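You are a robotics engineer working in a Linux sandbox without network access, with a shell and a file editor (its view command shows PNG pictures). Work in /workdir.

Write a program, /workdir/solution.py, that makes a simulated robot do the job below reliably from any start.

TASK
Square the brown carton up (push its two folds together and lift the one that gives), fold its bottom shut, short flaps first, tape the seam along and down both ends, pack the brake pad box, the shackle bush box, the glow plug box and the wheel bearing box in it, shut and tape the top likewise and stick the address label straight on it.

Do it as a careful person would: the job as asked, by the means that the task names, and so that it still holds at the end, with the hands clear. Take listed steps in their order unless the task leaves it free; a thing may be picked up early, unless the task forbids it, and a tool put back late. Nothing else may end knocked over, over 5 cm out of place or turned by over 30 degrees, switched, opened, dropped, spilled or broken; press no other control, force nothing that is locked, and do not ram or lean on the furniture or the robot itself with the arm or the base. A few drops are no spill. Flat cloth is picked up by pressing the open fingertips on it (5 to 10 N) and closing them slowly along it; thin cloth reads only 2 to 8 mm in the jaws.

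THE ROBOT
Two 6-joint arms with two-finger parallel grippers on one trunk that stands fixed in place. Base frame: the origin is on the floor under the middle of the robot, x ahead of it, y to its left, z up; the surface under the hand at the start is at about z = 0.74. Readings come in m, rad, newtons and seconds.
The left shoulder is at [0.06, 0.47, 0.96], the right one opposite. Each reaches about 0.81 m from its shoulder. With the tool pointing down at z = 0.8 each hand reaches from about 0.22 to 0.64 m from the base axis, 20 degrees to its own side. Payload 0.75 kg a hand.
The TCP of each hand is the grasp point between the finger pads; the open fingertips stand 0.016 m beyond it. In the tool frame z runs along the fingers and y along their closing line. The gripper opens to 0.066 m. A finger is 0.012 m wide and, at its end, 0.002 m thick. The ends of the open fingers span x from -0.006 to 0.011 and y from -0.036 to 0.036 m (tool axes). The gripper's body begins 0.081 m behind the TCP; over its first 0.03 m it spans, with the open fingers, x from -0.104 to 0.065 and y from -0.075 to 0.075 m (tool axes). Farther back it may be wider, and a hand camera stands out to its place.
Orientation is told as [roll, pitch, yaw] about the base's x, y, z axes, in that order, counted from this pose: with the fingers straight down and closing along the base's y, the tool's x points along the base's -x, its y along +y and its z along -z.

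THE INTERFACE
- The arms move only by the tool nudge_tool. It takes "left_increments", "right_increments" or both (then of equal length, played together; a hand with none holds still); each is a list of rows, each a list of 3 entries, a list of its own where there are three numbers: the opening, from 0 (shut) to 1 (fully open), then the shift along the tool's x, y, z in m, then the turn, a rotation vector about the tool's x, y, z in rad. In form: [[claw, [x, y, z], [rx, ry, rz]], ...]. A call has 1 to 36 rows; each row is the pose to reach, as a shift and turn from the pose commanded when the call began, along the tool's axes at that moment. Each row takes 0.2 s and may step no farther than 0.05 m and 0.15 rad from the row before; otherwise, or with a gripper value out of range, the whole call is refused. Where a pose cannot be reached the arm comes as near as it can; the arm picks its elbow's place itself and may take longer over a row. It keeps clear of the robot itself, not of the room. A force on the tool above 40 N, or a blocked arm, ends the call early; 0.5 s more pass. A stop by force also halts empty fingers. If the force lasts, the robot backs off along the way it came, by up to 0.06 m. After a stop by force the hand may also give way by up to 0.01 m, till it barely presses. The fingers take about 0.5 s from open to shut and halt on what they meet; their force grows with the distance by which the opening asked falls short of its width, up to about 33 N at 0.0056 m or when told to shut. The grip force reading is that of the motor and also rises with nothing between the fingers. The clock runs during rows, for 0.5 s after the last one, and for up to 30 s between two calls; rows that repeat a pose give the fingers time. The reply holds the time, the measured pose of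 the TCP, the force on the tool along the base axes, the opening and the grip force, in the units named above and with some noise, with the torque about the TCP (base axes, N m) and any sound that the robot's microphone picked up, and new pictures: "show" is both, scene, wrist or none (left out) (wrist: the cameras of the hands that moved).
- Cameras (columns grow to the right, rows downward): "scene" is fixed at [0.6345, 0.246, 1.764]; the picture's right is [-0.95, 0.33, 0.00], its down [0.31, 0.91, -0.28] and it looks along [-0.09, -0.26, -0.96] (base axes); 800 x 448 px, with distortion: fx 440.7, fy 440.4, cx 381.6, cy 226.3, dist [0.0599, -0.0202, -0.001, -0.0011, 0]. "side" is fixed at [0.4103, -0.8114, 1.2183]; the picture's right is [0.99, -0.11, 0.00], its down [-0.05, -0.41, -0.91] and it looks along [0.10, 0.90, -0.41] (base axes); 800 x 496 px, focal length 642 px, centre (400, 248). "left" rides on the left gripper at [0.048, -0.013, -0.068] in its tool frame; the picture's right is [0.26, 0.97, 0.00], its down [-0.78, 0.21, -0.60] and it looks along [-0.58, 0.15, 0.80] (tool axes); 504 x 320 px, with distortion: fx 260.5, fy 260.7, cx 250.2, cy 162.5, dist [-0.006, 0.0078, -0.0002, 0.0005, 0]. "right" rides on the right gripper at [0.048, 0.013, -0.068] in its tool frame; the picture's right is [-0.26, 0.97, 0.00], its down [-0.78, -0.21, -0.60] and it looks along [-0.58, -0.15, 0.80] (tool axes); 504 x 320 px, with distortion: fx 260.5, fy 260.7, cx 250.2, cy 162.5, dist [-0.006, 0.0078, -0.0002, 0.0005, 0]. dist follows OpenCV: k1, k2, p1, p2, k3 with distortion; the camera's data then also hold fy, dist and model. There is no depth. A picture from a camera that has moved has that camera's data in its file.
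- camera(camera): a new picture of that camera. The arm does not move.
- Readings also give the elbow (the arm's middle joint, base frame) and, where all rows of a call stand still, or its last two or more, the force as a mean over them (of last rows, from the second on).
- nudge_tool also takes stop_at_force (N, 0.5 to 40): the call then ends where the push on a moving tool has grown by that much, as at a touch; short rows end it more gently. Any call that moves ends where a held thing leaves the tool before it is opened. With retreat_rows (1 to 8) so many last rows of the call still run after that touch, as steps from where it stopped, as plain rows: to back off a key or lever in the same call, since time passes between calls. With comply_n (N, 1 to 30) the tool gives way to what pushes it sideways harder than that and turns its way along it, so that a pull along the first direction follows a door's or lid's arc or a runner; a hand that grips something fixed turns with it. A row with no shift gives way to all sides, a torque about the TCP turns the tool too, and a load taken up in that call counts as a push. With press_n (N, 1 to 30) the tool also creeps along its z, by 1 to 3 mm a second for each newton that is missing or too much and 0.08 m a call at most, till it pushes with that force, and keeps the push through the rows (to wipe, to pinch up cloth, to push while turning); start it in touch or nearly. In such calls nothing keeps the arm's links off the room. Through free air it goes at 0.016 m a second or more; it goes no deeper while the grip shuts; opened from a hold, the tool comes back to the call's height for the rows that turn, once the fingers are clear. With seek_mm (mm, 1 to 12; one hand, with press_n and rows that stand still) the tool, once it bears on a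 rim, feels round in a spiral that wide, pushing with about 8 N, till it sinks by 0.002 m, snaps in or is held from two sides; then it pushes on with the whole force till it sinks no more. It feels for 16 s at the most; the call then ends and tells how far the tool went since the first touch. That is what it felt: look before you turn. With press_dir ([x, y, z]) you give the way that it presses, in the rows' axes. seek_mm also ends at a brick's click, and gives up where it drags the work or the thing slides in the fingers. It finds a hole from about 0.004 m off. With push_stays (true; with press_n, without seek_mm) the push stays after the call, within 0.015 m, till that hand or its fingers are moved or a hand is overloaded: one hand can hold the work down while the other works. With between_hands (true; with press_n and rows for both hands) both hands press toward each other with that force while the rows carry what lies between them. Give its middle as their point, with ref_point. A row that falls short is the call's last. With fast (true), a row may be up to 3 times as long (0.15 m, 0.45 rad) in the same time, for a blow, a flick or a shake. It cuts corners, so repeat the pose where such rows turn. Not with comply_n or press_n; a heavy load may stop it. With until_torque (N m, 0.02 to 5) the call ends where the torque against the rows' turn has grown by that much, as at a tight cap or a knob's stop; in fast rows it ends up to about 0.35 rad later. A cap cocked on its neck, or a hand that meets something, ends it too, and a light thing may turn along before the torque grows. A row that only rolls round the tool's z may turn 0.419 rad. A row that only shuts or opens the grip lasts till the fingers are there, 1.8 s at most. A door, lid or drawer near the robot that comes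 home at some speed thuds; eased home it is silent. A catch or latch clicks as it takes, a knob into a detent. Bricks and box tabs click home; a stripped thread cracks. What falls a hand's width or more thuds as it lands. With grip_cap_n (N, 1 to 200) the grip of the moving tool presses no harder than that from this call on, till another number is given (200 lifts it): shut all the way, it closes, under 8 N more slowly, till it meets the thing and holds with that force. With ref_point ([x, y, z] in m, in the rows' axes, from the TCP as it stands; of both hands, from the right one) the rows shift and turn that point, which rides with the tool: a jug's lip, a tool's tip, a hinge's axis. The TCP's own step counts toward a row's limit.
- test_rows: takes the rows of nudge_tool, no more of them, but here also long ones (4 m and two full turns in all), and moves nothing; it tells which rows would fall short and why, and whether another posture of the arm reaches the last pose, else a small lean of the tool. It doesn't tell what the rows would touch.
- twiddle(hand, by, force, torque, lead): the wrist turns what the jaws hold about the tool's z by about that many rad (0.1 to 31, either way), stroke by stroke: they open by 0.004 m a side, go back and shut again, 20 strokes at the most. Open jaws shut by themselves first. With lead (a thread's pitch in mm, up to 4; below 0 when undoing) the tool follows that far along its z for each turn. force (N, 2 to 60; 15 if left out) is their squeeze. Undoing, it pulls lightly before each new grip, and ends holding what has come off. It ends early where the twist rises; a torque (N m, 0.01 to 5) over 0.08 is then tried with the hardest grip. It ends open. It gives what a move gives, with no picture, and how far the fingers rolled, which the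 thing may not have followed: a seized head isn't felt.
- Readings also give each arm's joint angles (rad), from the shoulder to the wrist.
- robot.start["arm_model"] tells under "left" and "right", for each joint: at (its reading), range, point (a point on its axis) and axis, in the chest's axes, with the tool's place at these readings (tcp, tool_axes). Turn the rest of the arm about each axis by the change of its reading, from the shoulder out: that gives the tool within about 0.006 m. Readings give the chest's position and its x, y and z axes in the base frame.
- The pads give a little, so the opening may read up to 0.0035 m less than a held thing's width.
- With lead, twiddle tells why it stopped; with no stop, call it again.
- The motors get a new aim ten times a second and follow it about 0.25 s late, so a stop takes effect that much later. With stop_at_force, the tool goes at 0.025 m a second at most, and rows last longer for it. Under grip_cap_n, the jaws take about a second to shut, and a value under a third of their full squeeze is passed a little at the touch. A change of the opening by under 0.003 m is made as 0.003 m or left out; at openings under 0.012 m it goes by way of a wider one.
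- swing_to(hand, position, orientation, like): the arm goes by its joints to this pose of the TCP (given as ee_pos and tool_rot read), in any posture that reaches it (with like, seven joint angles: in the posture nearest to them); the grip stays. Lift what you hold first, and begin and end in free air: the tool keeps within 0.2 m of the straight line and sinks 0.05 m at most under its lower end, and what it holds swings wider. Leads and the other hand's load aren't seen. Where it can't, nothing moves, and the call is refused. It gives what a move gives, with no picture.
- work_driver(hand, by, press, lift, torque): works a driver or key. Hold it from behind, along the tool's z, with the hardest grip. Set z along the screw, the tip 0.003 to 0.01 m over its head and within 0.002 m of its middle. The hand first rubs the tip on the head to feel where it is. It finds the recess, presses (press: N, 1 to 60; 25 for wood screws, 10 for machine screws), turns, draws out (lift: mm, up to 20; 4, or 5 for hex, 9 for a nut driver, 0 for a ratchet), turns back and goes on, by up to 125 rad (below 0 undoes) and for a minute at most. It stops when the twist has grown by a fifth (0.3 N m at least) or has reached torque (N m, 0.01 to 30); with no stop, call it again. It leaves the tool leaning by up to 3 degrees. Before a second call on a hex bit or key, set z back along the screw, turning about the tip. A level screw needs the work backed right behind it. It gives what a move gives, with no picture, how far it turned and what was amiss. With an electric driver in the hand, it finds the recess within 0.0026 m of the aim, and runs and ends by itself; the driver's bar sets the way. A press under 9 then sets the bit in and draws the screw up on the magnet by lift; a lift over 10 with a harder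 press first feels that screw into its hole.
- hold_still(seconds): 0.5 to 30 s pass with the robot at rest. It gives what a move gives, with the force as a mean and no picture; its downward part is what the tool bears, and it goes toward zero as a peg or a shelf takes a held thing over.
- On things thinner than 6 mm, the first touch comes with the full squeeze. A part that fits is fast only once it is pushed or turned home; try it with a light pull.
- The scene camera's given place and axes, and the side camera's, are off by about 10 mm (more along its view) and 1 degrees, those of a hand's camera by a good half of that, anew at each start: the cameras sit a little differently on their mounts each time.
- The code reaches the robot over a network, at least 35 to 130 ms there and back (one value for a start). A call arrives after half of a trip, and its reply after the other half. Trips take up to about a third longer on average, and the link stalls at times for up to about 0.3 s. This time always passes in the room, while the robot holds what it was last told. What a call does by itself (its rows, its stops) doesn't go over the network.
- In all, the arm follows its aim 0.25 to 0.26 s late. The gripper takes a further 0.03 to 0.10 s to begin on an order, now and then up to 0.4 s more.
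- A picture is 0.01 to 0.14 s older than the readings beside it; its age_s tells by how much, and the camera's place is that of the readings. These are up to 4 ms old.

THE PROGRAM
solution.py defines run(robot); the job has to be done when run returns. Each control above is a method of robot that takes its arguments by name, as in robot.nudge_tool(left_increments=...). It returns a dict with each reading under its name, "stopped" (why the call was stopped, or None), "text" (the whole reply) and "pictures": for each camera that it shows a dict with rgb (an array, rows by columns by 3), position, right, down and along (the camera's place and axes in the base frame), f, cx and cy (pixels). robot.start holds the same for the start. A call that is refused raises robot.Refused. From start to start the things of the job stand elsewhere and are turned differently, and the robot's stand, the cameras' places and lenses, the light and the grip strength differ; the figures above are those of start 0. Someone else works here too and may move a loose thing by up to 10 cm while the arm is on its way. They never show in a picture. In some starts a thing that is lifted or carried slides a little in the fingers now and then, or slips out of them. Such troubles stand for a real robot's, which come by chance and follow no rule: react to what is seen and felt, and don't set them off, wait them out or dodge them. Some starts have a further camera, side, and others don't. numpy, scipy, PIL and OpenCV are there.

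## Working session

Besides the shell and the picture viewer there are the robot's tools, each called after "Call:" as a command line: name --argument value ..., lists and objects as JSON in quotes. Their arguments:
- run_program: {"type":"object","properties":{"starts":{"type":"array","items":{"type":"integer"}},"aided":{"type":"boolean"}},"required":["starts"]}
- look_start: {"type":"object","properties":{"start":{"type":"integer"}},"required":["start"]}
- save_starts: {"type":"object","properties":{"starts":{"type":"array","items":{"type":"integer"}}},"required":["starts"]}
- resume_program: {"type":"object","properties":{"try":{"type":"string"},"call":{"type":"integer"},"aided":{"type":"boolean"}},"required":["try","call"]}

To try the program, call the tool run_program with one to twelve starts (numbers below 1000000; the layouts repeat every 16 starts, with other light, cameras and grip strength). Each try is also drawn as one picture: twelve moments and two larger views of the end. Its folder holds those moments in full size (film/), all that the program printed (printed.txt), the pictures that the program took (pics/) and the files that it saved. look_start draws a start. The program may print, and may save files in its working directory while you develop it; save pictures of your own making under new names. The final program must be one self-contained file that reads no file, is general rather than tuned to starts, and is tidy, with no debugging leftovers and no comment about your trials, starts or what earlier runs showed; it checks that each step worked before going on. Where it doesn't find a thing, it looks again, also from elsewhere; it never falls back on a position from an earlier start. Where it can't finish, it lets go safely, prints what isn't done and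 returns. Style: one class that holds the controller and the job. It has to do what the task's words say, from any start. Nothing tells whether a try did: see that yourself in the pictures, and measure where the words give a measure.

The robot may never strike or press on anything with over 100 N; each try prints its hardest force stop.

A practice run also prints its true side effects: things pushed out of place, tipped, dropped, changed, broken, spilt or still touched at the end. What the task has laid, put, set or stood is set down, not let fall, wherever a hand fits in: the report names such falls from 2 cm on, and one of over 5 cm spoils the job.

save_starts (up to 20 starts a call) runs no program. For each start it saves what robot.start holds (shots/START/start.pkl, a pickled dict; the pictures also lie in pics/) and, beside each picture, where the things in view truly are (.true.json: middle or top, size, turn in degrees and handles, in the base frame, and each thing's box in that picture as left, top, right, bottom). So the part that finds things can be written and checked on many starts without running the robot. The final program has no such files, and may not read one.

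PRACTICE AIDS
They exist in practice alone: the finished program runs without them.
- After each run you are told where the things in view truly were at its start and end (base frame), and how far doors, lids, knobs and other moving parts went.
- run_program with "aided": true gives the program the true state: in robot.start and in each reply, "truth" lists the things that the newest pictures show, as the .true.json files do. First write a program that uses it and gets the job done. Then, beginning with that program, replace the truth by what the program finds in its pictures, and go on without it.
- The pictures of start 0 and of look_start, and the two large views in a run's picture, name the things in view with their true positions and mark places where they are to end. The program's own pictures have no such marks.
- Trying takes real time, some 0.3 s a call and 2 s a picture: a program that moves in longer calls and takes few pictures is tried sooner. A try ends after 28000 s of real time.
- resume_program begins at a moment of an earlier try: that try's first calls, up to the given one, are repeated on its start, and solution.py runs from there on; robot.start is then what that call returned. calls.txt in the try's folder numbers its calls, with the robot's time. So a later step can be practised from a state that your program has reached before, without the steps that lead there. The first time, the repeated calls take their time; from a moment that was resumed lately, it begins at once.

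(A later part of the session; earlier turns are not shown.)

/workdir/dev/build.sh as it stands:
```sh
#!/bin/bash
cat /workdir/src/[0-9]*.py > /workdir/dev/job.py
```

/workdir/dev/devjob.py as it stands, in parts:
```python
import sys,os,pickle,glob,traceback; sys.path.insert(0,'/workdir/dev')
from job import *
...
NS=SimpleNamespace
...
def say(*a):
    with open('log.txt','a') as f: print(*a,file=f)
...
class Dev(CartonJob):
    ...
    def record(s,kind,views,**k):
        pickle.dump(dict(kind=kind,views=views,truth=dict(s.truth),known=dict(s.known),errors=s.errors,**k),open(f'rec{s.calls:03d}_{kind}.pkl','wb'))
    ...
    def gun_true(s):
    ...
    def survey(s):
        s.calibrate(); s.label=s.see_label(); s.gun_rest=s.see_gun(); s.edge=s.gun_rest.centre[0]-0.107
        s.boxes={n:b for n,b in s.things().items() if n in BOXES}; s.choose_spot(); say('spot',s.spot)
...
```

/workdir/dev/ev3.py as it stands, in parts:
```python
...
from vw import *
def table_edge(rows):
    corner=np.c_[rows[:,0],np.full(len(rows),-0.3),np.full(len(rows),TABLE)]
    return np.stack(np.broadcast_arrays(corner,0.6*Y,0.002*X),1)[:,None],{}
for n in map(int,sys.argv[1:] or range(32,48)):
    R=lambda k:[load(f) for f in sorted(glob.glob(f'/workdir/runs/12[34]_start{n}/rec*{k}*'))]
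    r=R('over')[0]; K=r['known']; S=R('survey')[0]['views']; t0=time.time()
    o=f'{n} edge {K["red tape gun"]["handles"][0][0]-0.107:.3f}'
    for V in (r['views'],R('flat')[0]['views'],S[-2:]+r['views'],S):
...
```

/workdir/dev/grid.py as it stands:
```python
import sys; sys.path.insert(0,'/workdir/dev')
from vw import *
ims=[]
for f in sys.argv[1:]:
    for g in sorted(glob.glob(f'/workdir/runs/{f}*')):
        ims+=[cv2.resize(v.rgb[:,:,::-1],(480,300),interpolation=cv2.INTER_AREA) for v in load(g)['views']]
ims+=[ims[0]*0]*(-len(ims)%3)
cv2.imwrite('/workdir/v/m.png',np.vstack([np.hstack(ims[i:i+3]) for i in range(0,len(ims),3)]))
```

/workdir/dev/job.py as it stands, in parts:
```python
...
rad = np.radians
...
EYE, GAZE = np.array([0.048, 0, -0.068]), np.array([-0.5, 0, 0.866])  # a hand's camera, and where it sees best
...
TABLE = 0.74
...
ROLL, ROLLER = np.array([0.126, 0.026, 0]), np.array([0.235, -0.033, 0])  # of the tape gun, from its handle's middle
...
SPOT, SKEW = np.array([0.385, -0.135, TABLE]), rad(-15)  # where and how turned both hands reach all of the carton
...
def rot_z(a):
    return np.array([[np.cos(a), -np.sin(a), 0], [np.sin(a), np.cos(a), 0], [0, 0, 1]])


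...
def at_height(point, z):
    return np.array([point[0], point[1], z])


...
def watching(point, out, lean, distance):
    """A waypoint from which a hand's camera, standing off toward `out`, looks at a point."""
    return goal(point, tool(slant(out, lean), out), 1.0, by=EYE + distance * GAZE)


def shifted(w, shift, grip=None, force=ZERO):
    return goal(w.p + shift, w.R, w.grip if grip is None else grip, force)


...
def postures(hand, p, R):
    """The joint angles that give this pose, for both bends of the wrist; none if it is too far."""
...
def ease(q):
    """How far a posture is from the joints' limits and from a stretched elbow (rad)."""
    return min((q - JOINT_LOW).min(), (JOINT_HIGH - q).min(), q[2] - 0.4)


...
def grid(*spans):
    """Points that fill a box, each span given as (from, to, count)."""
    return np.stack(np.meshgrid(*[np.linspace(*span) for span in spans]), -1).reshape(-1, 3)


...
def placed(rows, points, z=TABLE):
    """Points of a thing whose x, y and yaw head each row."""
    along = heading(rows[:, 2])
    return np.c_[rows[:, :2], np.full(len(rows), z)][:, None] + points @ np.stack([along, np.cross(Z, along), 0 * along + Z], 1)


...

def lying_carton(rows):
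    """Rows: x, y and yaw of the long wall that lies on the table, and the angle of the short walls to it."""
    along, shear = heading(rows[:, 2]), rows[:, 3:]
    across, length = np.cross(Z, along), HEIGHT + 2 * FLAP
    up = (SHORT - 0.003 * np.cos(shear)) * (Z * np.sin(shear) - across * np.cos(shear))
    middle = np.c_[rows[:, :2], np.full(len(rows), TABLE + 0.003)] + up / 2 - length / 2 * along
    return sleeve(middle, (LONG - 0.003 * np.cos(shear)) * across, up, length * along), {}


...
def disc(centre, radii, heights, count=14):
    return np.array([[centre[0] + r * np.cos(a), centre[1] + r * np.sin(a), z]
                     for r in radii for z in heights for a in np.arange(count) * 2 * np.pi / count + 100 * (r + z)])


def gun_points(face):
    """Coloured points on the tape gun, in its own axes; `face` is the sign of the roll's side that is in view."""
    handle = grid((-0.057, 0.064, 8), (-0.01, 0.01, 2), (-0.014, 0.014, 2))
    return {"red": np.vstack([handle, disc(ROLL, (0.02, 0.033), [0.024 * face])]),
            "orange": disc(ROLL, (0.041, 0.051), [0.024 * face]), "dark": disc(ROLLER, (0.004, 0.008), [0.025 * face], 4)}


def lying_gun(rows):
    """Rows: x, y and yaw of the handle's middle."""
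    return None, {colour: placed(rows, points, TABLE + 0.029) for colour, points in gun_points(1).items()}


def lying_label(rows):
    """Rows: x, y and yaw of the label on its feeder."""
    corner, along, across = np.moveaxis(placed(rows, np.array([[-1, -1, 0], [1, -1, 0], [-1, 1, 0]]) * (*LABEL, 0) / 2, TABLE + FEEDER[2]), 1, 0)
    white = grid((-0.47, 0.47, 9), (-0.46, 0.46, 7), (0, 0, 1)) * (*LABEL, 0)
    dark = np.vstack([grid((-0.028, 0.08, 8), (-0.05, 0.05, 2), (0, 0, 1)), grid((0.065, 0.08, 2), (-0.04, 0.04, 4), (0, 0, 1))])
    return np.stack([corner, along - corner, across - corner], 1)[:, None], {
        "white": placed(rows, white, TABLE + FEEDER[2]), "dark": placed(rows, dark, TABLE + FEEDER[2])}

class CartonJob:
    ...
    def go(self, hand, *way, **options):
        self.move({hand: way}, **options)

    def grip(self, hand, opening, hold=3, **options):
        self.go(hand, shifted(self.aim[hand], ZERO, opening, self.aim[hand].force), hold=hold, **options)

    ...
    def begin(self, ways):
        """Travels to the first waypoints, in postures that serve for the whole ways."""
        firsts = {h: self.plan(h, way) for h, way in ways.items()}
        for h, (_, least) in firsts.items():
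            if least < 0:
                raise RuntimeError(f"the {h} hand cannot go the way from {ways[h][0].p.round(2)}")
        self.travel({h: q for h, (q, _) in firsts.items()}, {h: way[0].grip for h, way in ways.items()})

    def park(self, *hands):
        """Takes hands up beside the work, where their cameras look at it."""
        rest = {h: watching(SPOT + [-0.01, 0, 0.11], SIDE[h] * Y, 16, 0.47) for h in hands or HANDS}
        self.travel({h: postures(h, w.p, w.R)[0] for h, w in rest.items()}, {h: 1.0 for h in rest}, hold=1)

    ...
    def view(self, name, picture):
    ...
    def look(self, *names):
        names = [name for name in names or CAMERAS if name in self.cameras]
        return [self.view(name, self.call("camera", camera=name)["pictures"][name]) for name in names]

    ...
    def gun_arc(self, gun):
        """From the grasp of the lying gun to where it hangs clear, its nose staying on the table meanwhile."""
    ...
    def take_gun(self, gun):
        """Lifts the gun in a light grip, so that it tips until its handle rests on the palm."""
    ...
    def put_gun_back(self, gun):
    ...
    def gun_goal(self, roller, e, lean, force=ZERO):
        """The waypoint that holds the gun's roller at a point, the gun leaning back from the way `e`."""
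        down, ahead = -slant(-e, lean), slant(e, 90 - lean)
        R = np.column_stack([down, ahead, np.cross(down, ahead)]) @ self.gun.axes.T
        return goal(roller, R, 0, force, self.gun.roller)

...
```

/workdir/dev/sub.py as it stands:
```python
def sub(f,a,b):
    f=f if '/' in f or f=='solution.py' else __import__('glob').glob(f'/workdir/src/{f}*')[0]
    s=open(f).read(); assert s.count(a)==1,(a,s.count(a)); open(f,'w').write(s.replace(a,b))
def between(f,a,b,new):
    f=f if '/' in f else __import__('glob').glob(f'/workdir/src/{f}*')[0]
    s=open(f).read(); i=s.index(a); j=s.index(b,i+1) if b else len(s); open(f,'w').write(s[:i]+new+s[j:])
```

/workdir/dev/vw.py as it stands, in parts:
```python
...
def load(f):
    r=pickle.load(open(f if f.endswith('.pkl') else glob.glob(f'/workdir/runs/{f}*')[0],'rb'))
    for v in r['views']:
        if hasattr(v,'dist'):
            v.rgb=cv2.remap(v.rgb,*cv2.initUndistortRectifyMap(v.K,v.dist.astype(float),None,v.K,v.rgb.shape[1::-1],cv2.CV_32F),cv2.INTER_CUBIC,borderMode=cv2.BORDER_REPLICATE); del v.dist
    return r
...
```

```bash
cd /workdir && cat > /tmp/e.py <<'EOF'
import sys; sys.path.insert(0,'/workdir/dev')
from sub import *
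sub('30','def lying_carton(rows):','''def table_edge(rows):
    """Rows: x of the table's near edge."""
    corners = rows[:, :, None] * X + np.outer([-0.55, -0.1], Y) + TABLE * Z
    return np.stack(np.broadcast_arrays(corners, 0.45 * Y, 0.002 * X), 2), {}


def lying_carton(rows):''')
between('30','def gun_points','def lying_label','''def gun_points(face):
    """Coloured points on the tape gun, in its own axes; `face` is the sign of the roll's side that is in view."""
    handle = grid((-0.057, 0.064, 8), (-0.01, 0.01, 2), (-0.014, 0.014, 2))
    return {"red": np.vstack([handle, disc(ROLL, (0.02, 0.033), [0.024 * face])]),
            "orange": disc(ROLL, (0.041, 0.051), [0.024 * face]), "dark": disc(ROLLER, (0.004, 0.008), [0.025 * face], 4)}


def lying_gun(rows):
    """Rows: x, y and yaw of the handle's middle."""
    return None, {colour: placed(rows, points, TABLE + 0.029) for colour, points in gun_points(1).items()}


''')
EOF
python3 /tmp/e.py; bash dev/build.sh; cat > solution.py <<'EOF'
import sys; sys.path.insert(0,'/workdir/dev')
from devjob import *
def run(robot):
    j=Dev(robot); j.showcams=(); j.survey()
    j.begin({'left':[watching([0.45,0.14,0.76],Y,0,0.45)],'right':[watching([0.47,-0.45,0.76],-Y,0,0.42)]}); j.grip('left',1,hold=1)
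    j.record('over',j.look()); j.park('left')
    gun=j.gun_rest; arc=j.gun_arc(gun)
    j.begin({'right':[shifted(arc[0],0.08*Z,0.75)]+arc}); j.grip('right',0.75,hold=1); j.record('gunhover',j.look('right','scene','side'))
    j.take_gun(gun); j.record('lifted',j.look())
    hp,G=np.array([-0.008,0,-0.028]),None; d=rad(52); gx=np.array([np.cos(d),0,np.sin(d)]); G=np.column_stack([gx,-Y,np.cross(gx,-Y)])
    j.gun=NS(axes=G,roller=hp+G@[0.235,-0.033,0]); j.load['right']=NS(weight=4,point=j.gun.roller,middle=hp+G@[0.093,0.018,0])
    e,n,_=rot_z(SKEW).T; top=0.9185
    at=lambda along,h,lean,aside=0: j.gun_goal(at_height(j.spot,top+0.012+h)+along*e+aside*n,e,lean)
    j.begin({'right':[at(0.085,0.06,15,-0.24),at(0.04,0.06,15),at(-0.125,-0.058,50)]}); j.go('right',at(0.04,0.06,15),hold=1)
    c=at_height(j.spot,top+0.15)
    j.record('held0',j.look()); j.gun_true()
    for k,(turn,lean) in enumerate(((0,55),(35,45),(-35,45))):
        w=watching(c,rot_z(rad(turn))@Y,lean,0.33)
        try: j.begin({'left':[w]})
        except Exception as x: say('no',k,x); continue
        j.grip('left',1,hold=1); j.record(f'held{k+1}',j.look('left'))
    j.park('left'); j.go('right',at(0.085,0.06,15,-0.24)); j.put_gun_back(gun); j.park(); j.record('after',j.look())
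EOF
python3 - <<'EOF'
import sys; sys.path.insert(0,'/workdir/dev')
from job import *
np.set_printoptions(precision=2,suppress=True)
for turn in (-50,-35,0,35,50):
    for lean in (20,35,45,55,65):
        w=watching(at_height(SPOT,1.07),rot_z(rad(turn))@Y,lean,0.33)
        print(turn,lean,w.p,[round(ease(q),2) for q in postures('left',w.p,w.R)], (w.p+w.R@EYE))
EOF
```

```text
-50 20 [ 0.53 -0.02  1.23] [] [0.58 0.03 1.28]
-50 35 [0.55 0.01 1.18] [] [0.61 0.06 1.21]
-50 45 [0.57 0.02 1.14] [] [0.63 0.07 1.16]
-50 55 [0.57 0.02 1.1 ] [] [0.64 0.08 1.1 ]
-50 65 [0.57 0.02 1.06] [] [0.64 0.08 1.04]
-35 20 [0.49 0.02 1.23] [] [0.53 0.07 1.28]
-35 35 [0.51 0.05 1.18] [] [0.56 0.11 1.21]
-35 45 [0.52 0.06 1.14] [] [0.57 0.13 1.16]
-35 55 [0.53 0.07 1.1 ] [] [0.57 0.13 1.1 ]
-35 65 [0.53 0.07 1.06] [] [0.57 0.13 1.04]
0 20 [0.39 0.05 1.23] [] [0.39 0.12 1.28]
0 35 [0.39 0.09 1.18] [np.float64(0.48), np.float64(0.28)] [0.39 0.16 1.21]
0 45 [0.39 0.1  1.14] [np.float64(0.93), np.float64(0.57)] [0.39 0.18 1.16]
0 55 [0.39 0.11 1.1 ] [np.float64(1.15), np.float64(0.78)] [0.39 0.19 1.1 ]
0 65 [0.39 0.11 1.06] [np.float64(1.12), np.float64(0.86)] [0.39 0.19 1.04]
35 20 [0.28 0.02 1.23] [] [0.24 0.07 1.28]
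35 35 [0.26 0.05 1.18] [np.float64(0.85), np.float64(0.05)] [0.21 0.11 1.21]
35 45 [0.25 0.06 1.14] [np.float64(1.26), np.float64(0.15)] [0.2  0.13 1.16]
35 55 [0.24 0.07 1.1 ] [np.float64(1.13), np.float64(0.41)] [0.2  0.13 1.1 ]
35 65 [0.24 0.07 1.06] [np.float64(0.89), np.float64(0.89)] [0.2  0.13 1.04]
50 20 [ 0.24 -0.02  1.23] [] [0.19 0.03 1.28]
50 35 [0.22 0.01 1.18] [np.float64(0.65), np.float64(0.29)] [0.16 0.06 1.21]
50 45 [0.2  0.02 1.14] [np.float64(1.08), np.float64(0.5)] [0.14 0.07 1.16]
50 55 [0.2  0.02 1.1 ] [np.float64(1.27), np.float64(0.82)] [0.13 0.08 1.1 ]
50 65 [0.2  0.02 1.06] [np.float64(1.11), np.float64(1.03)] [0.13 0.08 1.04]
```

```bash
cd /workdir && sed -i 's/((0,55),(35,45),(-35,45))/((0,55),(45,55),(-22,70))/' solution.py
```

```text
(no output)
```

Call:
run_program --starts '[48,49,50,51,52,54,59,60]' --aided true

```text
start 48: the program ran to its end; ended at 136 s after 88 calls; force stops 0; side effects: none; picture: runs/125_start48/film.png
truly, at the start (base frame, m): brown carton middle [0.443, -0.035, 0.742], turned -93.0 degrees; brake pad box middle [0.378, 0.154, 0.759], turned -174.0 degrees; brown carton inside top [0.398, -0.033, 0.818], turned -93.0 degrees; shackle bush box middle [0.668, 0.314, 0.76], turned -154.0 degrees; glow plug box middle [0.472, 0.165, 0.752], turned -85.0 degrees; wheel bearing box middle [0.551, 0.189, 0.751], turned 22.0 degrees; address label middle [0.443, 0.309, 0.815], turned -83.0 degrees; brown carton front bottom flap middle [0.354, -0.03, 0.742], turned to 0.0 degrees (shut 90.0, open 0.0); brown carton left bottom flap middle [0.36, 0.005, 0.748], turned to 0.0 degrees (shut 90.0, open 0.0); brown carton back bottom flap middle [0.347, -0.18, 0.751], turned to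 0.0 degrees (shut 90.0, open 0.0); brown carton left wall middle [0.445, 0.0, 0.748], turned to 2.0 degrees (shut 90.0, open 0.0); brown carton right bottom flap middle [0.349, -0.215, 0.744], turned to -0.0 degrees (shut 90.0, open 0.0); brown carton back wall middle [0.435, -0.185, 0.751], turned to 178.0 degrees (shut 90.0, open 0.0); label feeder middle [0.469, 0.312, 0.777], turned -83.0 degrees; brown carton left top flap middle [0.53, -0.004, 0.748], turned to 0.0 degrees (shut 90.0, open 0.0); brown carton front top flap middle [0.532, -0.039, 0.742], turned to 0.0 degrees (shut 90.0, open 0.0)
truly, at the end (base frame, m): brown carton middle [0.443, -0.035, 0.742], turned -93.0 degrees; brake pad box middle [0.378, 0.154, 0.759], turned -174.0 degrees; brown carton inside top [0.398, -0.033, 0.818], turned -93.0 degrees; shackle bush box middle [0.668, 0.314, 0.76], turned -154.0 degrees; glow plug box middle [0.472, 0.165, 0.752], turned -85.0 degrees; wheel bearing box middle [0.551, 0.189, 0.751], turned 22.0 degrees; address label middle [0.443, 0.309, 0.815], turned -83.0 degrees; seventeen millimetre socket middle [0.367, -0.479, 0.76], turned -90.0 degrees; fifteen millimetre socket middle [0.367, -0.535, 0.76], turned -90.0 degrees; red tape gun middle [0.512, -0.382, 0.769], turned 0.0 degrees; brown carton left bottom flap middle [0.36, 0.005, 0.748], turned to 0.0 degrees (shut 90.0, open 0.0); label feeder middle [0.469, 0.312, 0.777], turned -83.0 degrees; brown carton left wall middle [0.445, 0.0, 0.748], turned to 2.0 degrees (shut 90.0, open 0.0); nineteen millimetre socket middle [0.367, -0.591, 0.761], turned -90.0 degrees; brown carton front bottom flap middle [0.354, -0.03, 0.742], turned to 0.0 degrees (shut 90.0, open 0.0); brown carton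 right bottom flap middle [0.349, -0.215, 0.744], turned to -0.0 degrees (shut 90.0, open 0.0)
truly, parts that move: brown carton front bottom flap turns from 90 (shut) to 0 (open) degrees: 0 at the start, 0 to 0 on the way, 0 at the end; brown carton left bottom flap turns from 90 (shut) to 0 (open) degrees: 0 at the start, 0 to 0 on the way, 0 at the end; brown carton back bottom flap turns from 90 (shut) to 0 (open) degrees: 0 at the start, 0 to 0 on the way, 0 at the end; brown carton left wall turns from 90 (shut) to 0 (open) degrees: 2 at the start, 2 to 2 on the way, 2 at the end; brown carton right bottom flap turns from 90 (shut) to 0 (open) degrees: -0 at the start, -0 to -0 on the way, -0 at the end; brown carton back wall turns from 90 (shut) to 0 (open) degrees: 178 at the start, 178 to 178 on the way, 178 at the end; brown carton left top flap turns from 90 (shut) to 0 (open) degrees: 0 at the start, 0 to 0 on the way, 0 at the end; brown carton front top flap turns from 90 (shut) to 0 (open) degrees: 0 at the start, 0 to 0 on the way, 0 at the end

start 49: the program ran to its end; ended at 168 s after 92 calls; force stops 0; side effects: none; picture: runs/125_start49/film.png
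truly, at the start (base frame, m): brown carton middle [0.373, -0.148, 0.742], turned -61.0 degrees; brake pad box middle [0.337, 0.139, 0.759], turned -91.0 degrees; brown carton inside top [0.334, -0.169, 0.818], turned -61.0 degrees; shackle bush box middle [0.633, 0.146, 0.76], turned -6.0 degrees; glow plug box middle [0.431, 0.067, 0.752], turned -54.0 degrees; wheel bearing box middle [0.556, 0.057, 0.751], turned 138.0 degrees; address label middle [0.423, 0.222, 0.815], turned -92.0 degrees; brown carton back wall middle [0.445, -0.279, 0.751], turned to 178.0 degrees (shut 90.0, open 0.0); brown carton back bottom flap middle [0.367, -0.322, 0.751], turned to 0.0 degrees (shut 90.0, open 0.0); brown carton front bottom flap middle [0.295, -0.191, 0.742], turned to 0.0 degrees (shut 90.0, open 0.0); brown carton left wall middle [0.356, -0.117, 0.748], turned to 2.0 degrees (shut 90.0, open 0.0); brown carton right bottom flap middle [0.387, -0.351, 0.744], turned to -0.0 degrees (shut 90.0, open 0.0); brown carton left bottom flap middle [0.281, -0.158, 0.748], turned to 0.0 degrees (shut 90.0, open 0.0); brown carton back top flap middle [0.523, -0.237, 0.751], turned to 0.0 degrees (shut 90.0, open 0.0); brown carton front top flap middle [0.451, -0.105, 0.742], turned to 0.0 degrees (shut 90.0, open 0.0); brown carton right top flap middle [0.536, -0.269, 0.744], turned to -0.0 degrees (shut 90.0, open 0.0)
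truly, at the end (base frame, m): brown carton middle [0.373, -0.148, 0.742], turned -61.0 degrees; brake pad box middle [0.337, 0.139, 0.759], turned -91.0 degrees; brown carton inside top [0.334, -0.169, 0.818], turned -61.0 degrees; shackle bush box middle [0.633, 0.146, 0.76], turned -6.0 degrees; glow plug box middle [0.431, 0.067, 0.752], turned -54.0 degrees; wheel bearing box middle [0.556, 0.057, 0.751], turned 138.0 degrees; address label middle [0.423, 0.222, 0.815], turned -92.0 degrees; label feeder middle [0.449, 0.221, 0.777], turned -92.0 degrees; red tape gun middle [0.459, -0.479, 0.769], turned 3.0 degrees; brown carton back bottom flap middle [0.367, -0.322, 0.751], turned to 0.0 degrees (shut 90.0, open 0.0); brown carton right bottom flap middle [0.387, -0.351, 0.744], turned to -0.0 degrees (shut 90.0, open 0.0); brown carton back wall middle [0.445, -0.279, 0.751], turned to 178.0 degrees (shut 90.0, open 0.0); seventeen millimetre socket middle [0.317, -0.579, 0.76], turned -90.0 degrees; brown carton right top flap middle [0.536, -0.269, 0.744], turned to -0.0 degrees (shut 90.0, open 0.0); brown carton back top flap middle [0.523, -0.237, 0.751], turned to 0.0 degrees (shut 90.0, open 0.0); fifteen millimetre socket middle [0.317, -0.635, 0.76], turned -90.0 degrees
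truly, parts that move: brown carton back wall turns from 90 (shut) to 0 (open) degrees: 178 at the start, 178 to 178 on the way, 178 at the end; brown carton back bottom flap turns from 90 (shut) to 0 (open) degrees: 0 at the start, 0 to 0 on the way, 0 at the end; brown carton front bottom flap turns from 90 (shut) to 0 (open) degrees: 0 at the start, 0 to 0 on the way, 0 at the end; brown carton left wall turns from 90 (shut) to 0 (open) degrees: 2 at the start, 2 to 2 on the way, 2 at the end; brown carton right bottom flap turns from 90 (shut) to 0 (open) degrees: -0 at the start, -0 to -0 on the way, -0 at the end; brown carton left bottom flap turns from 90 (shut) to 0 (open) degrees: 0 at the start, 0 to 0 on the way, 0 at the end; brown carton back top flap turns from 90 (shut) to 0 (open) degrees: 0 at the start, 0 to 0 on the way, 0 at the end; brown carton front top flap turns from 90 (shut) to 0 (open) degrees: 0 at the start, 0 to 0 on the way, 0 at the end

start 50: the program ran to its end; ended at 139 s after 88 calls; force stops 0; side effects: none; picture: runs/125_start50/film.png
truly, at the start (base frame, m): brown carton middle [0.391, -0.096, 0.742], turned -75.0 degrees; brake pad box middle [0.354, 0.12, 0.759], turned 17.0 degrees; brown carton inside top [0.348, -0.108, 0.818], turned -75.0 degrees; shackle bush box middle [0.574, 0.117, 0.76], turned 49.0 degrees; glow plug box middle [0.703, 0.2, 0.752], turned 140.0 degrees; wheel bearing box middle [0.458, 0.099, 0.751], turned -80.0 degrees; address label middle [0.413, 0.263, 0.815], turned -80.0 degrees; label feeder middle [0.439, 0.267, 0.777], turned -80.0 degrees; brown carton front bottom flap middle [0.305, -0.119, 0.742], turned to 0.0 degrees (shut 90.0, open 0.0);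 brown carton left bottom flap middle [0.3, -0.084, 0.748], turned to 0.0 degrees (shut 90.0, open 0.0); brown carton back bottom flap middle [0.345, -0.264, 0.751], turned to 0.0 degrees (shut 90.0, open 0.0); brown carton left wall middle [0.382, -0.062, 0.748], turned to 2.0 degrees (shut 90.0, open 0.0); brown carton back wall middle [0.43, -0.24, 0.751], turned to 178.0 degrees (shut 90.0, open 0.0); brown carton right bottom flap middle [0.358, -0.297, 0.744], turned to -0.0 degrees (shut 90.0, open 0.0); brown carton right wall middle [0.44, -0.274, 0.744], turned to 2.0 degrees (shut 90.0, open 0.0); brown carton left top flap middle [0.463, -0.039, 0.748], turned to 0.0 degrees (shut 90.0, open 0.0)
truly, at the end (base frame, m): brown carton middle [0.391, -0.096, 0.742], turned -75.0 degrees; brake pad box middle [0.354, 0.12, 0.759], turned 17.0 degrees; brown carton inside top [0.348, -0.108, 0.818], turned -75.0 degrees; shackle bush box middle [0.574, 0.117, 0.76], turned 49.0 degrees; glow plug box middle [0.703, 0.2, 0.752], turned 140.0 degrees; wheel bearing box middle [0.458, 0.099, 0.751], turned -80.0 degrees; address label middle [0.413, 0.263, 0.815], turned -80.0 degrees; red tape gun middle [0.461, -0.436, 0.769], turned -2.0 degrees; label feeder middle [0.439, 0.267, 0.777], turned -80.0 degrees; seventeen millimetre socket middle [0.317, -0.529, 0.76], turned -90.0 degrees; brown carton right bottom flap middle [0.358, -0.297, 0.744], turned to -0.0 degrees (shut 90.0, open 0.0); brown carton back bottom flap middle [0.345, -0.264, 0.751], turned to 0.0 degrees (shut 90.0, open 0.0); brown carton right wall middle [0.44, -0.274, 0.744], turned to 2.0 degrees (shut 90.0, open 0.0); fifteen millimetre socket middle [0.317, -0.585, 0.76], turned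 -90.0 degrees; brown carton back wall middle [0.43, -0.24, 0.751], turned to 178.0 degrees (shut 90.0, open 0.0); brown carton left top flap middle [0.463, -0.039, 0.748], turned to 0.0 degrees (shut 90.0, open 0.0)
truly, parts that move: brown carton front bottom flap turns from 90 (shut) to 0 (open) degrees: 0 at the start, 0 to 0 on the way, 0 at the end; brown carton left bottom flap turns from 90 (shut) to 0 (open) degrees: 0 at the start, 0 to 0 on the way, 0 at the end; brown carton back bottom flap turns from 90 (shut) to 0 (open) degrees: 0 at the start, 0 to 0 on the way, 0 at the end; brown carton left wall turns from 90 (shut) to 0 (open) degrees: 2 at the start, 2 to 2 on the way, 2 at the end; brown carton back wall turns from 90 (shut) to 0 (open) degrees: 178 at the start, 178 to 178 on the way, 178 at the end; brown carton right bottom flap turns from 90 (shut) to 0 (open) degrees: -0 at the start, -0 to -0 on the way, -0 at the end; brown carton right wall turns from 90 (shut) to 0 (open) degrees: 2 at the start, 2 to 2 on the way, 2 at the end; brown carton left top flap turns from 90 (shut) to 0 (open) degrees: 0 at the start, 0 to 0 on the way, 0 at the end

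start 51: the program ran to its end; ended at 140 s after 88 calls; force stops 0; side effects: none; picture: runs/125_start51/film.png
truly, at the start (base frame, m): brown carton middle [0.374, -0.036, 0.742], turned -79.0 degrees; brake pad box middle [0.333, 0.178, 0.759], turned -92.0 degrees; brown carton inside top [0.33, -0.045, 0.818], turned -79.0 degrees; shackle bush box middle [0.559, 0.306, 0.76], turned 6.0 degrees; glow plug box middle [0.422, 0.184, 0.752], turned -77.0 degrees; wheel bearing box middle [0.589, 0.129, 0.751], turned -116.0 degrees; address label middle [0.334, 0.323, 0.815], turned -87.0 degrees; label feeder middle [0.36, 0.324, 0.777], turned -87.0 degrees; brown carton left wall middle [0.367, -0.002, 0.748], turned to 2.0 degrees (shut 90.0, open 0.0); brown carton left bottom flap middle [0.284, -0.019, 0.748], turned to 0.0 degrees (shut 90.0, open 0.0); brown carton front bottom flap middle [0.287, -0.054, 0.742], turned to 0.0 degrees (shut 90.0, open 0.0); brown carton back wall middle [0.403, -0.183, 0.751], turned to 178.0 degrees (shut 90.0, open 0.0); brown carton left top flap middle [0.45, 0.015, 0.748], turned to 0.0 degrees (shut 90.0, open 0.0); brown carton back bottom flap middle [0.316, -0.201, 0.751], turned to 0.0 degrees (shut 90.0, open 0.0); brown carton front top flap middle [0.461, -0.019, 0.742], turned to 0.0 degrees (shut 90.0, open 0.0); brown carton back top flap middle [0.49, -0.166, 0.751], turned to 0.0 degrees (shut 90.0, open 0.0)
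truly, at the end (base frame, m): brown carton middle [0.374, -0.036, 0.742], turned -79.0 degrees; brake pad box middle [0.333, 0.178, 0.759], turned -92.0 degrees; brown carton inside top [0.33, -0.045, 0.818], turned -79.0 degrees; shackle bush box middle [0.559, 0.306, 0.76], turned 6.0 degrees; glow plug box middle [0.422, 0.184, 0.752], turned -77.0 degrees; wheel bearing box middle [0.589, 0.129, 0.751], turned -116.0 degrees; address label middle [0.334, 0.323, 0.815], turned -87.0 degrees; red tape gun middle [0.467, -0.382, 0.769], turned 1.0 degrees; seventeen millimetre socket middle [0.317, -0.479, 0.76], turned -90.0 degrees; fifteen millimetre socket middle [0.317, -0.535, 0.76], turned -90.0 degrees; label feeder middle [0.36, 0.324, 0.777], turned -87.0 degrees; brown carton left wall middle [0.367, -0.002, 0.748], turned to 2.0 degrees (shut 90.0, open 0.0); brown carton left top flap middle [0.45, 0.015, 0.748], turned to 0.0 degrees (shut 90.0, open 0.0); nineteen millimetre socket middle [0.317, -0.591, 0.761], turned -90.0 degrees; brown carton right bottom flap middle [0.327, -0.235, 0.744], turned to -0.0 degrees (shut 90.0, open 0.0); brown carton left bottom flap middle [0.284, -0.019, 0.748], turned to 0.0 degrees (shut 90.0, open 0.0)
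truly, parts that move: brown carton left wall turns from 90 (shut) to 0 (open) degrees: 2 at the start, 2 to 2 on the way, 2 at the end; brown carton left bottom flap turns from 90 (shut) to 0 (open) degrees: 0 at the start, 0 to 0 on the way, 0 at the end; brown carton front bottom flap turns from 90 (shut) to 0 (open) degrees: 0 at the start, 0 to 0 on the way, 0 at the end; brown carton back wall turns from 90 (shut) to 0 (open) degrees: 178 at the start, 178 to 178 on the way, 178 at the end; brown carton left top flap turns from 90 (shut) to 0 (open) degrees: 0 at the start, 0 to 0 on the way, 0 at the end; brown carton back bottom flap turns from 90 (shut) to 0 (open) degrees: 0 at the start, 0 to 0 on the way, 0 at the end; brown carton front top flap turns from 90 (shut) to 0 (open) degrees: 0 at the start, 0 to 0 on the way, 0 at the end; brown carton back top flap turns from 90 (shut) to 0 (open) degrees: 0 at the start, 0 to 0 on the way, 0 at the end

start 52: the program ran to its end; ended at 173 s after 92 calls; force stops 0; side effects: none; picture: runs/125_start52/film.png
truly, at the start (base frame, m): brown carton middle [0.402, -0.183, 0.742], turned -82.0 degrees; brake pad box middle [0.326, 0.013, 0.759], turned -175.0 degrees; brown carton inside top [0.358, -0.189, 0.818], turned -82.0 degrees; shackle bush box middle [0.609, -0.052, 0.76], turned -112.0 degrees; glow plug box middle [0.492, 0.014, 0.752], turned -80.0 degrees; wheel bearing box middle [0.518, 0.124, 0.751], turned -15.0 degrees; address label middle [0.339, 0.163, 0.815], turned -92.0 degrees; label feeder middle [0.365, 0.162, 0.777], turned -92.0 degrees; brown carton back wall middle [0.423, -0.331, 0.751], turned to 178.0 degrees (shut 90.0, open 0.0); brown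 carton back bottom flap middle [0.336, -0.344, 0.751], turned to 0.0 degrees (shut 90.0, open 0.0); brown carton right wall middle [0.428, -0.366, 0.744], turned to 2.0 degrees (shut 90.0, open 0.0); brown carton right bottom flap middle [0.344, -0.378, 0.744], turned to -0.0 degrees (shut 90.0, open 0.0); brown carton front bottom flap middle [0.314, -0.196, 0.742], turned to 0.0 degrees (shut 90.0, open 0.0); brown carton back top flap middle [0.511, -0.319, 0.751], turned to 0.0 degrees (shut 90.0, open 0.0); brown carton left wall middle [0.397, -0.148, 0.748], turned to 2.0 degrees (shut 90.0, open 0.0); brown carton left bottom flap middle [0.313, -0.16, 0.748], turned to 0.0 degrees (shut 90.0, open 0.0)
truly, at the end (base frame, m): brown carton middle [0.402, -0.183, 0.742], turned -82.0 degrees; brake pad box middle [0.326, 0.013, 0.759], turned -175.0 degrees; brown carton inside top [0.358, -0.189, 0.818], turned -82.0 degrees; shackle bush box middle [0.609, -0.052, 0.76], turned -112.0 degrees; glow plug box middle [0.492, 0.014, 0.752], turned -80.0 degrees; wheel bearing box middle [0.518, 0.124, 0.751], turned -15.0 degrees; address label middle [0.339, 0.163, 0.815], turned -92.0 degrees; label feeder middle [0.365, 0.162, 0.777], turned -92.0 degrees; brown carton back bottom flap middle [0.336, -0.344, 0.751], turned to 0.0 degrees (shut 90.0, open 0.0); brown carton right bottom flap middle [0.344, -0.378, 0.744], turned to -0.0 degrees (shut 90.0, open 0.0); brown carton back wall middle [0.423, -0.331, 0.751], turned to 178.0 degrees (shut 90.0, open 0.0); brown carton right wall middle [0.428, -0.366, 0.744], turned to 2.0 degrees (shut 90.0, open 0.0); red tape gun middle [0.458, -0.532, 0.769], turned 3.0 degrees; brown carton back top flap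 middle [0.511, -0.319, 0.751], turned to 0.0 degrees (shut 90.0, open 0.0); seventeen millimetre socket middle [0.317, -0.629, 0.76], turned -90.0 degrees; brown carton front bottom flap middle [0.314, -0.196, 0.742], turned to 0.0 degrees (shut 90.0, open 0.0)
truly, parts that move: brown carton back wall turns from 90 (shut) to 0 (open) degrees: 178 at the start, 178 to 178 on the way, 178 at the end; brown carton back bottom flap turns from 90 (shut) to 0 (open) degrees: 0 at the start, 0 to 0 on the way, 0 at the end; brown carton right wall turns from 90 (shut) to 0 (open) degrees: 2 at the start, 2 to 2 on the way, 2 at the end; brown carton right bottom flap turns from 90 (shut) to 0 (open) degrees: -0 at the start, -0 to -0 on the way, -0 at the end; brown carton front bottom flap turns from 90 (shut) to 0 (open) degrees: 0 at the start, 0 to 0 on the way, 0 at the end; brown carton back top flap turns from 90 (shut) to 0 (open) degrees: 0 at the start, 0 to 0 on the way, 0 at the end; brown carton left wall turns from 90 (shut) to 0 (open) degrees: 2 at the start, 2 to 2 on the way, 2 at the end; brown carton left bottom flap turns from 90 (shut) to 0 (open) degrees: 0 at the start, 0 to 0 on the way, 0 at the end

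start 54: the program ran to its end; ended at 144 s after 88 calls; force stops 0; side effects: none; picture: runs/125_start54/film.png
truly, at the start (base frame, m): brake pad box middle [0.355, 0.109, 0.759], turned -88.0 degrees; brown carton inside top [0.3, -0.09, 0.818], turned -79.0 degrees; shackle bush box middle [0.519, 0.257, 0.76], turned 124.0 degrees; glow plug box middle [0.548, 0.129, 0.752], turned 42.0 degrees; wheel bearing box middle [0.438, 0.112, 0.751], turned -83.0 degrees; address label middle [0.335, 0.249, 0.815], turned -62.0 degrees; brown carton back wall middle [0.372, -0.229, 0.751], turned to 178.0 degrees (shut 90.0, open 0.0); brown carton left wall middle [0.337, -0.047, 0.748], turned to 2.0 degrees (shut 90.0, open 0.0); brown carton front bottom flap middle [0.256, -0.099, 0.742], turned to 0.0 degrees (shut 90.0, open 0.0); brown carton left bottom flap middle [0.254, -0.063, 0.748], turned to 0.0 degrees (shut 90.0, open 0.0); brown carton back bottom flap middle [0.285, -0.246, 0.751], turned to 0.0 degrees (shut 90.0, open 0.0); label feeder middle [0.358, 0.261, 0.777], turned -62.0 degrees; brown carton right wall middle [0.379, -0.263, 0.744], turned to 2.0 degrees (shut 90.0, open 0.0); brown carton front top flap middle [0.431, -0.065, 0.742], turned to 0.0 degrees (shut 90.0, open 0.0); brown carton left top flap middle [0.42, -0.031, 0.748], turned to 0.0 degrees (shut 90.0, open 0.0); brown carton right bottom flap middle [0.296, -0.279, 0.744], turned to -0.0 degrees (shut 90.0, open 0.0)
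truly, at the end (base frame, m): brake pad box middle [0.355, 0.109, 0.759], turned -88.0 degrees; brown carton inside top [0.3, -0.09, 0.818], turned -79.0 degrees; shackle bush box middle [0.519, 0.257, 0.76], turned 124.0 degrees; glow plug box middle [0.548, 0.129, 0.752], turned 42.0 degrees; wheel bearing box middle [0.438, 0.112, 0.751], turned -83.0 degrees; address label middle [0.335, 0.249, 0.815], turned -62.0 degrees; red tape gun middle [0.414, -0.439, 0.769], turned -6.0 degrees; label feeder middle [0.358, 0.261, 0.777], turned -62.0 degrees; seventeen millimetre socket middle [0.267, -0.529, 0.76], turned -90.0 degrees; brown carton right wall middle [0.379, -0.263, 0.744], turned to 2.0 degrees (shut 90.0, open 0.0); brown carton right bottom flap middle [0.296, -0.279, 0.744], turned to -0.0 degrees (shut 90.0, open 0.0); brown carton back wall middle [0.372, -0.229, 0.751], turned to 178.0 degrees (shut 90.0, open 0.0); brown carton back bottom flap middle [0.285, -0.246, 0.751], turned to 0.0 degrees (shut 90.0, open 0.0); brown carton left top flap middle [0.42, -0.031, 0.748], turned to 0.0 degrees (shut 90.0, open 0.0); brown carton right top flap middle [0.462, -0.247, 0.744], turned to -0.0 degrees (shut 90.0, open 0.0); fifteen millimetre socket middle [0.267, -0.585, 0.76], turned -90.0 degrees
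truly, parts that move: brown carton back wall turns from 90 (shut) to 0 (open) degrees: 178 at the start, 178 to 178 on the way, 178 at the end; brown carton left wall turns from 90 (shut) to 0 (open) degrees: 2 at the start, 2 to 2 on the way, 2 at the end; brown carton front bottom flap turns from 90 (shut) to 0 (open) degrees: 0 at the start, 0 to 0 on the way, 0 at the end; brown carton left bottom flap turns from 90 (shut) to 0 (open) degrees: 0 at the start, 0 to 0 on the way, 0 at the end; brown carton back bottom flap turns from 90 (shut) to 0 (open) degrees: 0 at the start, 0 to 0 on the way, 0 at the end; brown carton right wall turns from 90 (shut) to 0 (open) degrees: 2 at the start, 2 to 2 on the way, 2 at the end; brown carton front top flap turns from 90 (shut) to 0 (open) degrees: 0 at the start, 0 to 0 on the way, 0 at the end; brown carton left top flap turns from 90 (shut) to 0 (open) degrees: 0 at the start, 0 to 0 on the way, 0 at the end

start 59: the program ran to its end; ended at 166 s after 92 calls; force stops 0; side effects: none; picture: runs/125_start59/film.png
truly, at the start (base frame, m): brown carton middle [0.42, -0.2, 0.742], turned -121.0 degrees; brake pad box middle [0.254, 0.094, 0.759], turned 94.0 degrees; brown carton inside top [0.382, -0.177, 0.818], turned -121.0 degrees; shackle bush box middle [0.588, 0.167, 0.76], turned 123.0 degrees; glow plug box middle [0.345, 0.042, 0.752], turned 115.0 degrees; wheel bearing box middle [0.454, -0.005, 0.751], turned -84.0 degrees; address label middle [0.341, 0.179, 0.815], turned -85.0 degrees; label feeder middle [0.366, 0.181, 0.777], turned -85.0 degrees; brown carton back top flap middle [0.421, -0.374, 0.751], turned to 0.0 degrees (shut 90.0, open 0.0); brown carton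 front top flap middle [0.497, -0.245, 0.742], turned to 0.0 degrees (shut 90.0, open 0.0); brown carton back wall middle [0.344, -0.329, 0.751], turned to 178.0 degrees (shut 90.0, open 0.0); brown carton right top flap middle [0.399, -0.402, 0.744], turned to -0.0 degrees (shut 90.0, open 0.0); brown carton left top flap middle [0.511, -0.213, 0.748], turned to 0.0 degrees (shut 90.0, open 0.0); brown carton right wall middle [0.326, -0.359, 0.744], turned to 2.0 degrees (shut 90.0, open 0.0); brown carton left wall middle [0.438, -0.17, 0.748], turned to 2.0 degrees (shut 90.0, open 0.0); red tape gun middle [0.409, -0.531, 0.769], turned 2.0 degrees
truly, at the end (base frame, m): brown carton middle [0.42, -0.2, 0.742], turned -121.0 degrees; brake pad box middle [0.254, 0.094, 0.759], turned 94.0 degrees; brown carton inside top [0.382, -0.177, 0.818], turned -121.0 degrees; shackle bush box middle [0.588, 0.167, 0.76], turned 123.0 degrees; glow plug box middle [0.345, 0.042, 0.752], turned 115.0 degrees; wheel bearing box middle [0.454, -0.005, 0.751], turned -84.0 degrees; address label middle [0.341, 0.179, 0.815], turned -85.0 degrees; label feeder middle [0.366, 0.181, 0.777], turned -85.0 degrees; brown carton back top flap middle [0.421, -0.374, 0.751], turned to 0.0 degrees (shut 90.0, open 0.0); red tape gun middle [0.409, -0.53, 0.769], turned 3.0 degrees; brown carton right top flap middle [0.399, -0.402, 0.744], turned to -0.0 degrees (shut 90.0, open 0.0); brown carton back wall middle [0.344, -0.329, 0.751], turned to 178.0 degrees (shut 90.0, open 0.0); brown carton right wall middle [0.326, -0.359, 0.744], turned to 2.0 degrees (shut 90.0, open 0.0); brown carton back bottom flap middle [0.268, -0.284, 0.751], turned to 0.0 degrees (shut 90.0, open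 0.0); brown carton right bottom flap middle [0.253, -0.316, 0.744], turned to -0.0 degrees (shut 90.0, open 0.0); brown carton front top flap middle [0.497, -0.245, 0.742], turned to 0.0 degrees (shut 90.0, open 0.0)
truly, parts that move: brown carton back top flap turns from 90 (shut) to 0 (open) degrees: 0 at the start, 0 to 0 on the way, 0 at the end; brown carton front top flap turns from 90 (shut) to 0 (open) degrees: 0 at the start, 0 to 0 on the way, 0 at the end; brown carton back wall turns from 90 (shut) to 0 (open) degrees: 178 at the start, 178 to 178 on the way, 178 at the end; brown carton right top flap turns from 90 (shut) to 0 (open) degrees: -0 at the start, -0 to -0 on the way, -0 at the end; brown carton left top flap turns from 90 (shut) to 0 (open) degrees: 0 at the start, 0 to 0 on the way, 0 at the end; brown carton right wall turns from 90 (shut) to 0 (open) degrees: 2 at the start, 2 to 2 on the way, 2 at the end; brown carton left wall turns from 90 (shut) to 0 (open) degrees: 2 at the start, 2 to 2 on the way, 2 at the end; brown carton left bottom flap turns from 90 (shut) to 0 (open) degrees: 0 at the start, 0 to 0 on the way, 0 at the end

start 60: the program ran to its end; ended at 142 s after 88 calls; force stops 0; side effects: none; picture: runs/125_start60/film.png
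truly, at the start (base frame, m): brown carton middle [0.455, -0.025, 0.742], turned -90.0 degrees; brake pad box middle [0.33, 0.177, 0.759], turned -94.0 degrees; brown carton inside top [0.41, -0.025, 0.818], turned -90.0 degrees; shackle bush box middle [0.678, 0.224, 0.76], turned 68.0 degrees; glow plug box middle [0.415, 0.177, 0.752], turned -91.0 degrees; wheel bearing box middle [0.542, 0.268, 0.751], turned 94.0 degrees; address label middle [0.39, 0.317, 0.815], turned -90.0 degrees; label feeder middle [0.416, 0.317, 0.777], turned -90.0 degrees; brown carton front bottom flap middle [0.366, -0.025, 0.742], turned to 0.0 degrees (shut 90.0, open 0.0); brown carton left bottom flap middle [0.37, 0.01, 0.748], turned to 0.0 degrees (shut 90.0, open 0.0); brown carton back bottom flap middle [0.366, -0.175, 0.751], turned to 0.0 degrees (shut 90.0, open 0.0); brown carton left wall middle [0.455, 0.01, 0.748], turned to 2.0 degrees (shut 90.0, open 0.0); brown carton back wall middle [0.455, -0.175, 0.751], turned to 178.0 degrees (shut 90.0, open 0.0); brown carton left top flap middle [0.54, 0.01, 0.748], turned to 0.0 degrees (shut 90.0, open 0.0); brown carton front top flap middle [0.544, -0.025, 0.742], turned to 0.0 degrees (shut 90.0, open 0.0); brown carton back top flap middle [0.544, -0.175, 0.751], turned to 0.0 degrees (shut 90.0, open 0.0)
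truly, at the end (base frame, m): brown carton middle [0.455, -0.025, 0.742], turned -90.0 degrees; brake pad box middle [0.33, 0.177, 0.759], turned -94.0 degrees; brown carton inside top [0.41, -0.025, 0.818], turned -90.0 degrees; shackle bush box middle [0.678, 0.224, 0.76], turned 68.0 degrees; glow plug box middle [0.415, 0.177, 0.752], turned -91.0 degrees; wheel bearing box middle [0.542, 0.268, 0.751], turned 94.0 degrees; address label middle [0.39, 0.317, 0.815], turned -90.0 degrees; red tape gun middle [0.461, -0.387, 0.769], turned 0.0 degrees; seventeen millimetre socket middle [0.317, -0.479, 0.76], turned -90.0 degrees; fifteen millimetre socket middle [0.317, -0.535, 0.76], turned -90.0 degrees; label feeder middle [0.416, 0.317, 0.777], turned -90.0 degrees; brown carton left bottom flap middle [0.37, 0.01, 0.748], turned to 0.0 degrees (shut 90.0, open 0.0); brown carton left wall middle [0.455, 0.01, 0.748], turned to 2.0 degrees (shut 90.0, open 0.0); nineteen millimetre socket middle [0.317, -0.591, 0.761], turned -90.0 degrees; brown carton front bottom flap middle [0.366, -0.025, 0.742], turned to 0.0 degrees (shut 90.0, open 0.0); brown carton right bottom flap middle [0.37, -0.21, 0.744], turned to -0.0 degrees (shut 90.0, open 0.0)
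truly, parts that move: brown carton front bottom flap turns from 90 (shut) to 0 (open) degrees: 0 at the start, 0 to 0 on the way, 0 at the end; brown carton left bottom flap turns from 90 (shut) to 0 (open) degrees: 0 at the start, 0 to 0 on the way, 0 at the end; brown carton back bottom flap turns from 90 (shut) to 0 (open) degrees: 0 at the start, 0 to 0 on the way, 0 at the end; brown carton left wall turns from 90 (shut) to 0 (open) degrees: 2 at the start, 2 to 2 on the way, 2 at the end; brown carton back wall turns from 90 (shut) to 0 (open) degrees: 178 at the start, 178 to 178 on the way, 178 at the end; brown carton left top flap turns from 90 (shut) to 0 (open) degrees: 0 at the start, 0 to 0 on the way, 0 at the end; brown carton front top flap turns from 90 (shut) to 0 (open) degrees: 0 at the start, 0 to 0 on the way, 0 at the end; brown carton back top flap turns from 90 (shut) to 0 (open) degrees: 0 at the start, 0 to 0 on the way, 0 at the end
```

```bash
cd /workdir; grep -h "roller\|^no\|!!" runs/125*/log.txt | cut -c1-200; python3 dev/grid.py '125_start48/rec*held*' '125_start48/rec*gunhover*'
```

```text
     roller [ 0.431 -0.14   0.995] gz [-0.26 -0.96  0.03] lean 16 in tool [0.135 0.033 0.152] d 50.1 gx.y -0.006 hp [-0.016  0.002 -0.029]
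     roller [ 0.422 -0.134  0.996] gz [-0.28 -0.96  0.  ] lean 13 in tool [0.127 0.037 0.157] d 51.5 gx.y 0.027 hp [-0.019 -0.003 -0.027]
     roller [ 0.419 -0.151  0.994] gz [-0.29 -0.96  0.04] lean 15 in tool [0.141 0.036 0.15 ] d 49.6 gx.y 0.008 hp [-0.011  0.002 -0.03 ]
     roller [ 0.422 -0.143  0.993] gz [-0.27 -0.96 -0.  ] lean 14 in tool [0.133 0.035 0.158] d 52.0 gx.y 0.020 hp [-0.011 -0.002 -0.027]
     roller [ 0.418 -0.177  0.996] gz [-0.28 -0.96  0.05] lean 16 in tool [0.143 0.033 0.145] d 48.9 gx.y -0.005 hp [-0.011  0.001 -0.033]
     roller [ 0.421 -0.138  0.992] gz [-0.24 -0.97 -0.  ] lean 15 in tool [0.13  0.036 0.158] d 52.2 gx.y 0.008 hp [-0.014  0.001 -0.027]
     roller [ 0.42  -0.166  0.994] gz [-0.29 -0.96  0.02] lean 14 in tool [0.136 0.035 0.153] d 50.7 gx.y 0.018 hp [-0.012 -0.002 -0.029]
     roller [ 0.417 -0.145  0.992] gz [-0.26 -0.97 -0.  ] lean 13 in tool [0.136 0.039 0.155] d 52.0 gx.y 0.031 hp [-0.008 -0.002 -0.03 ]
```

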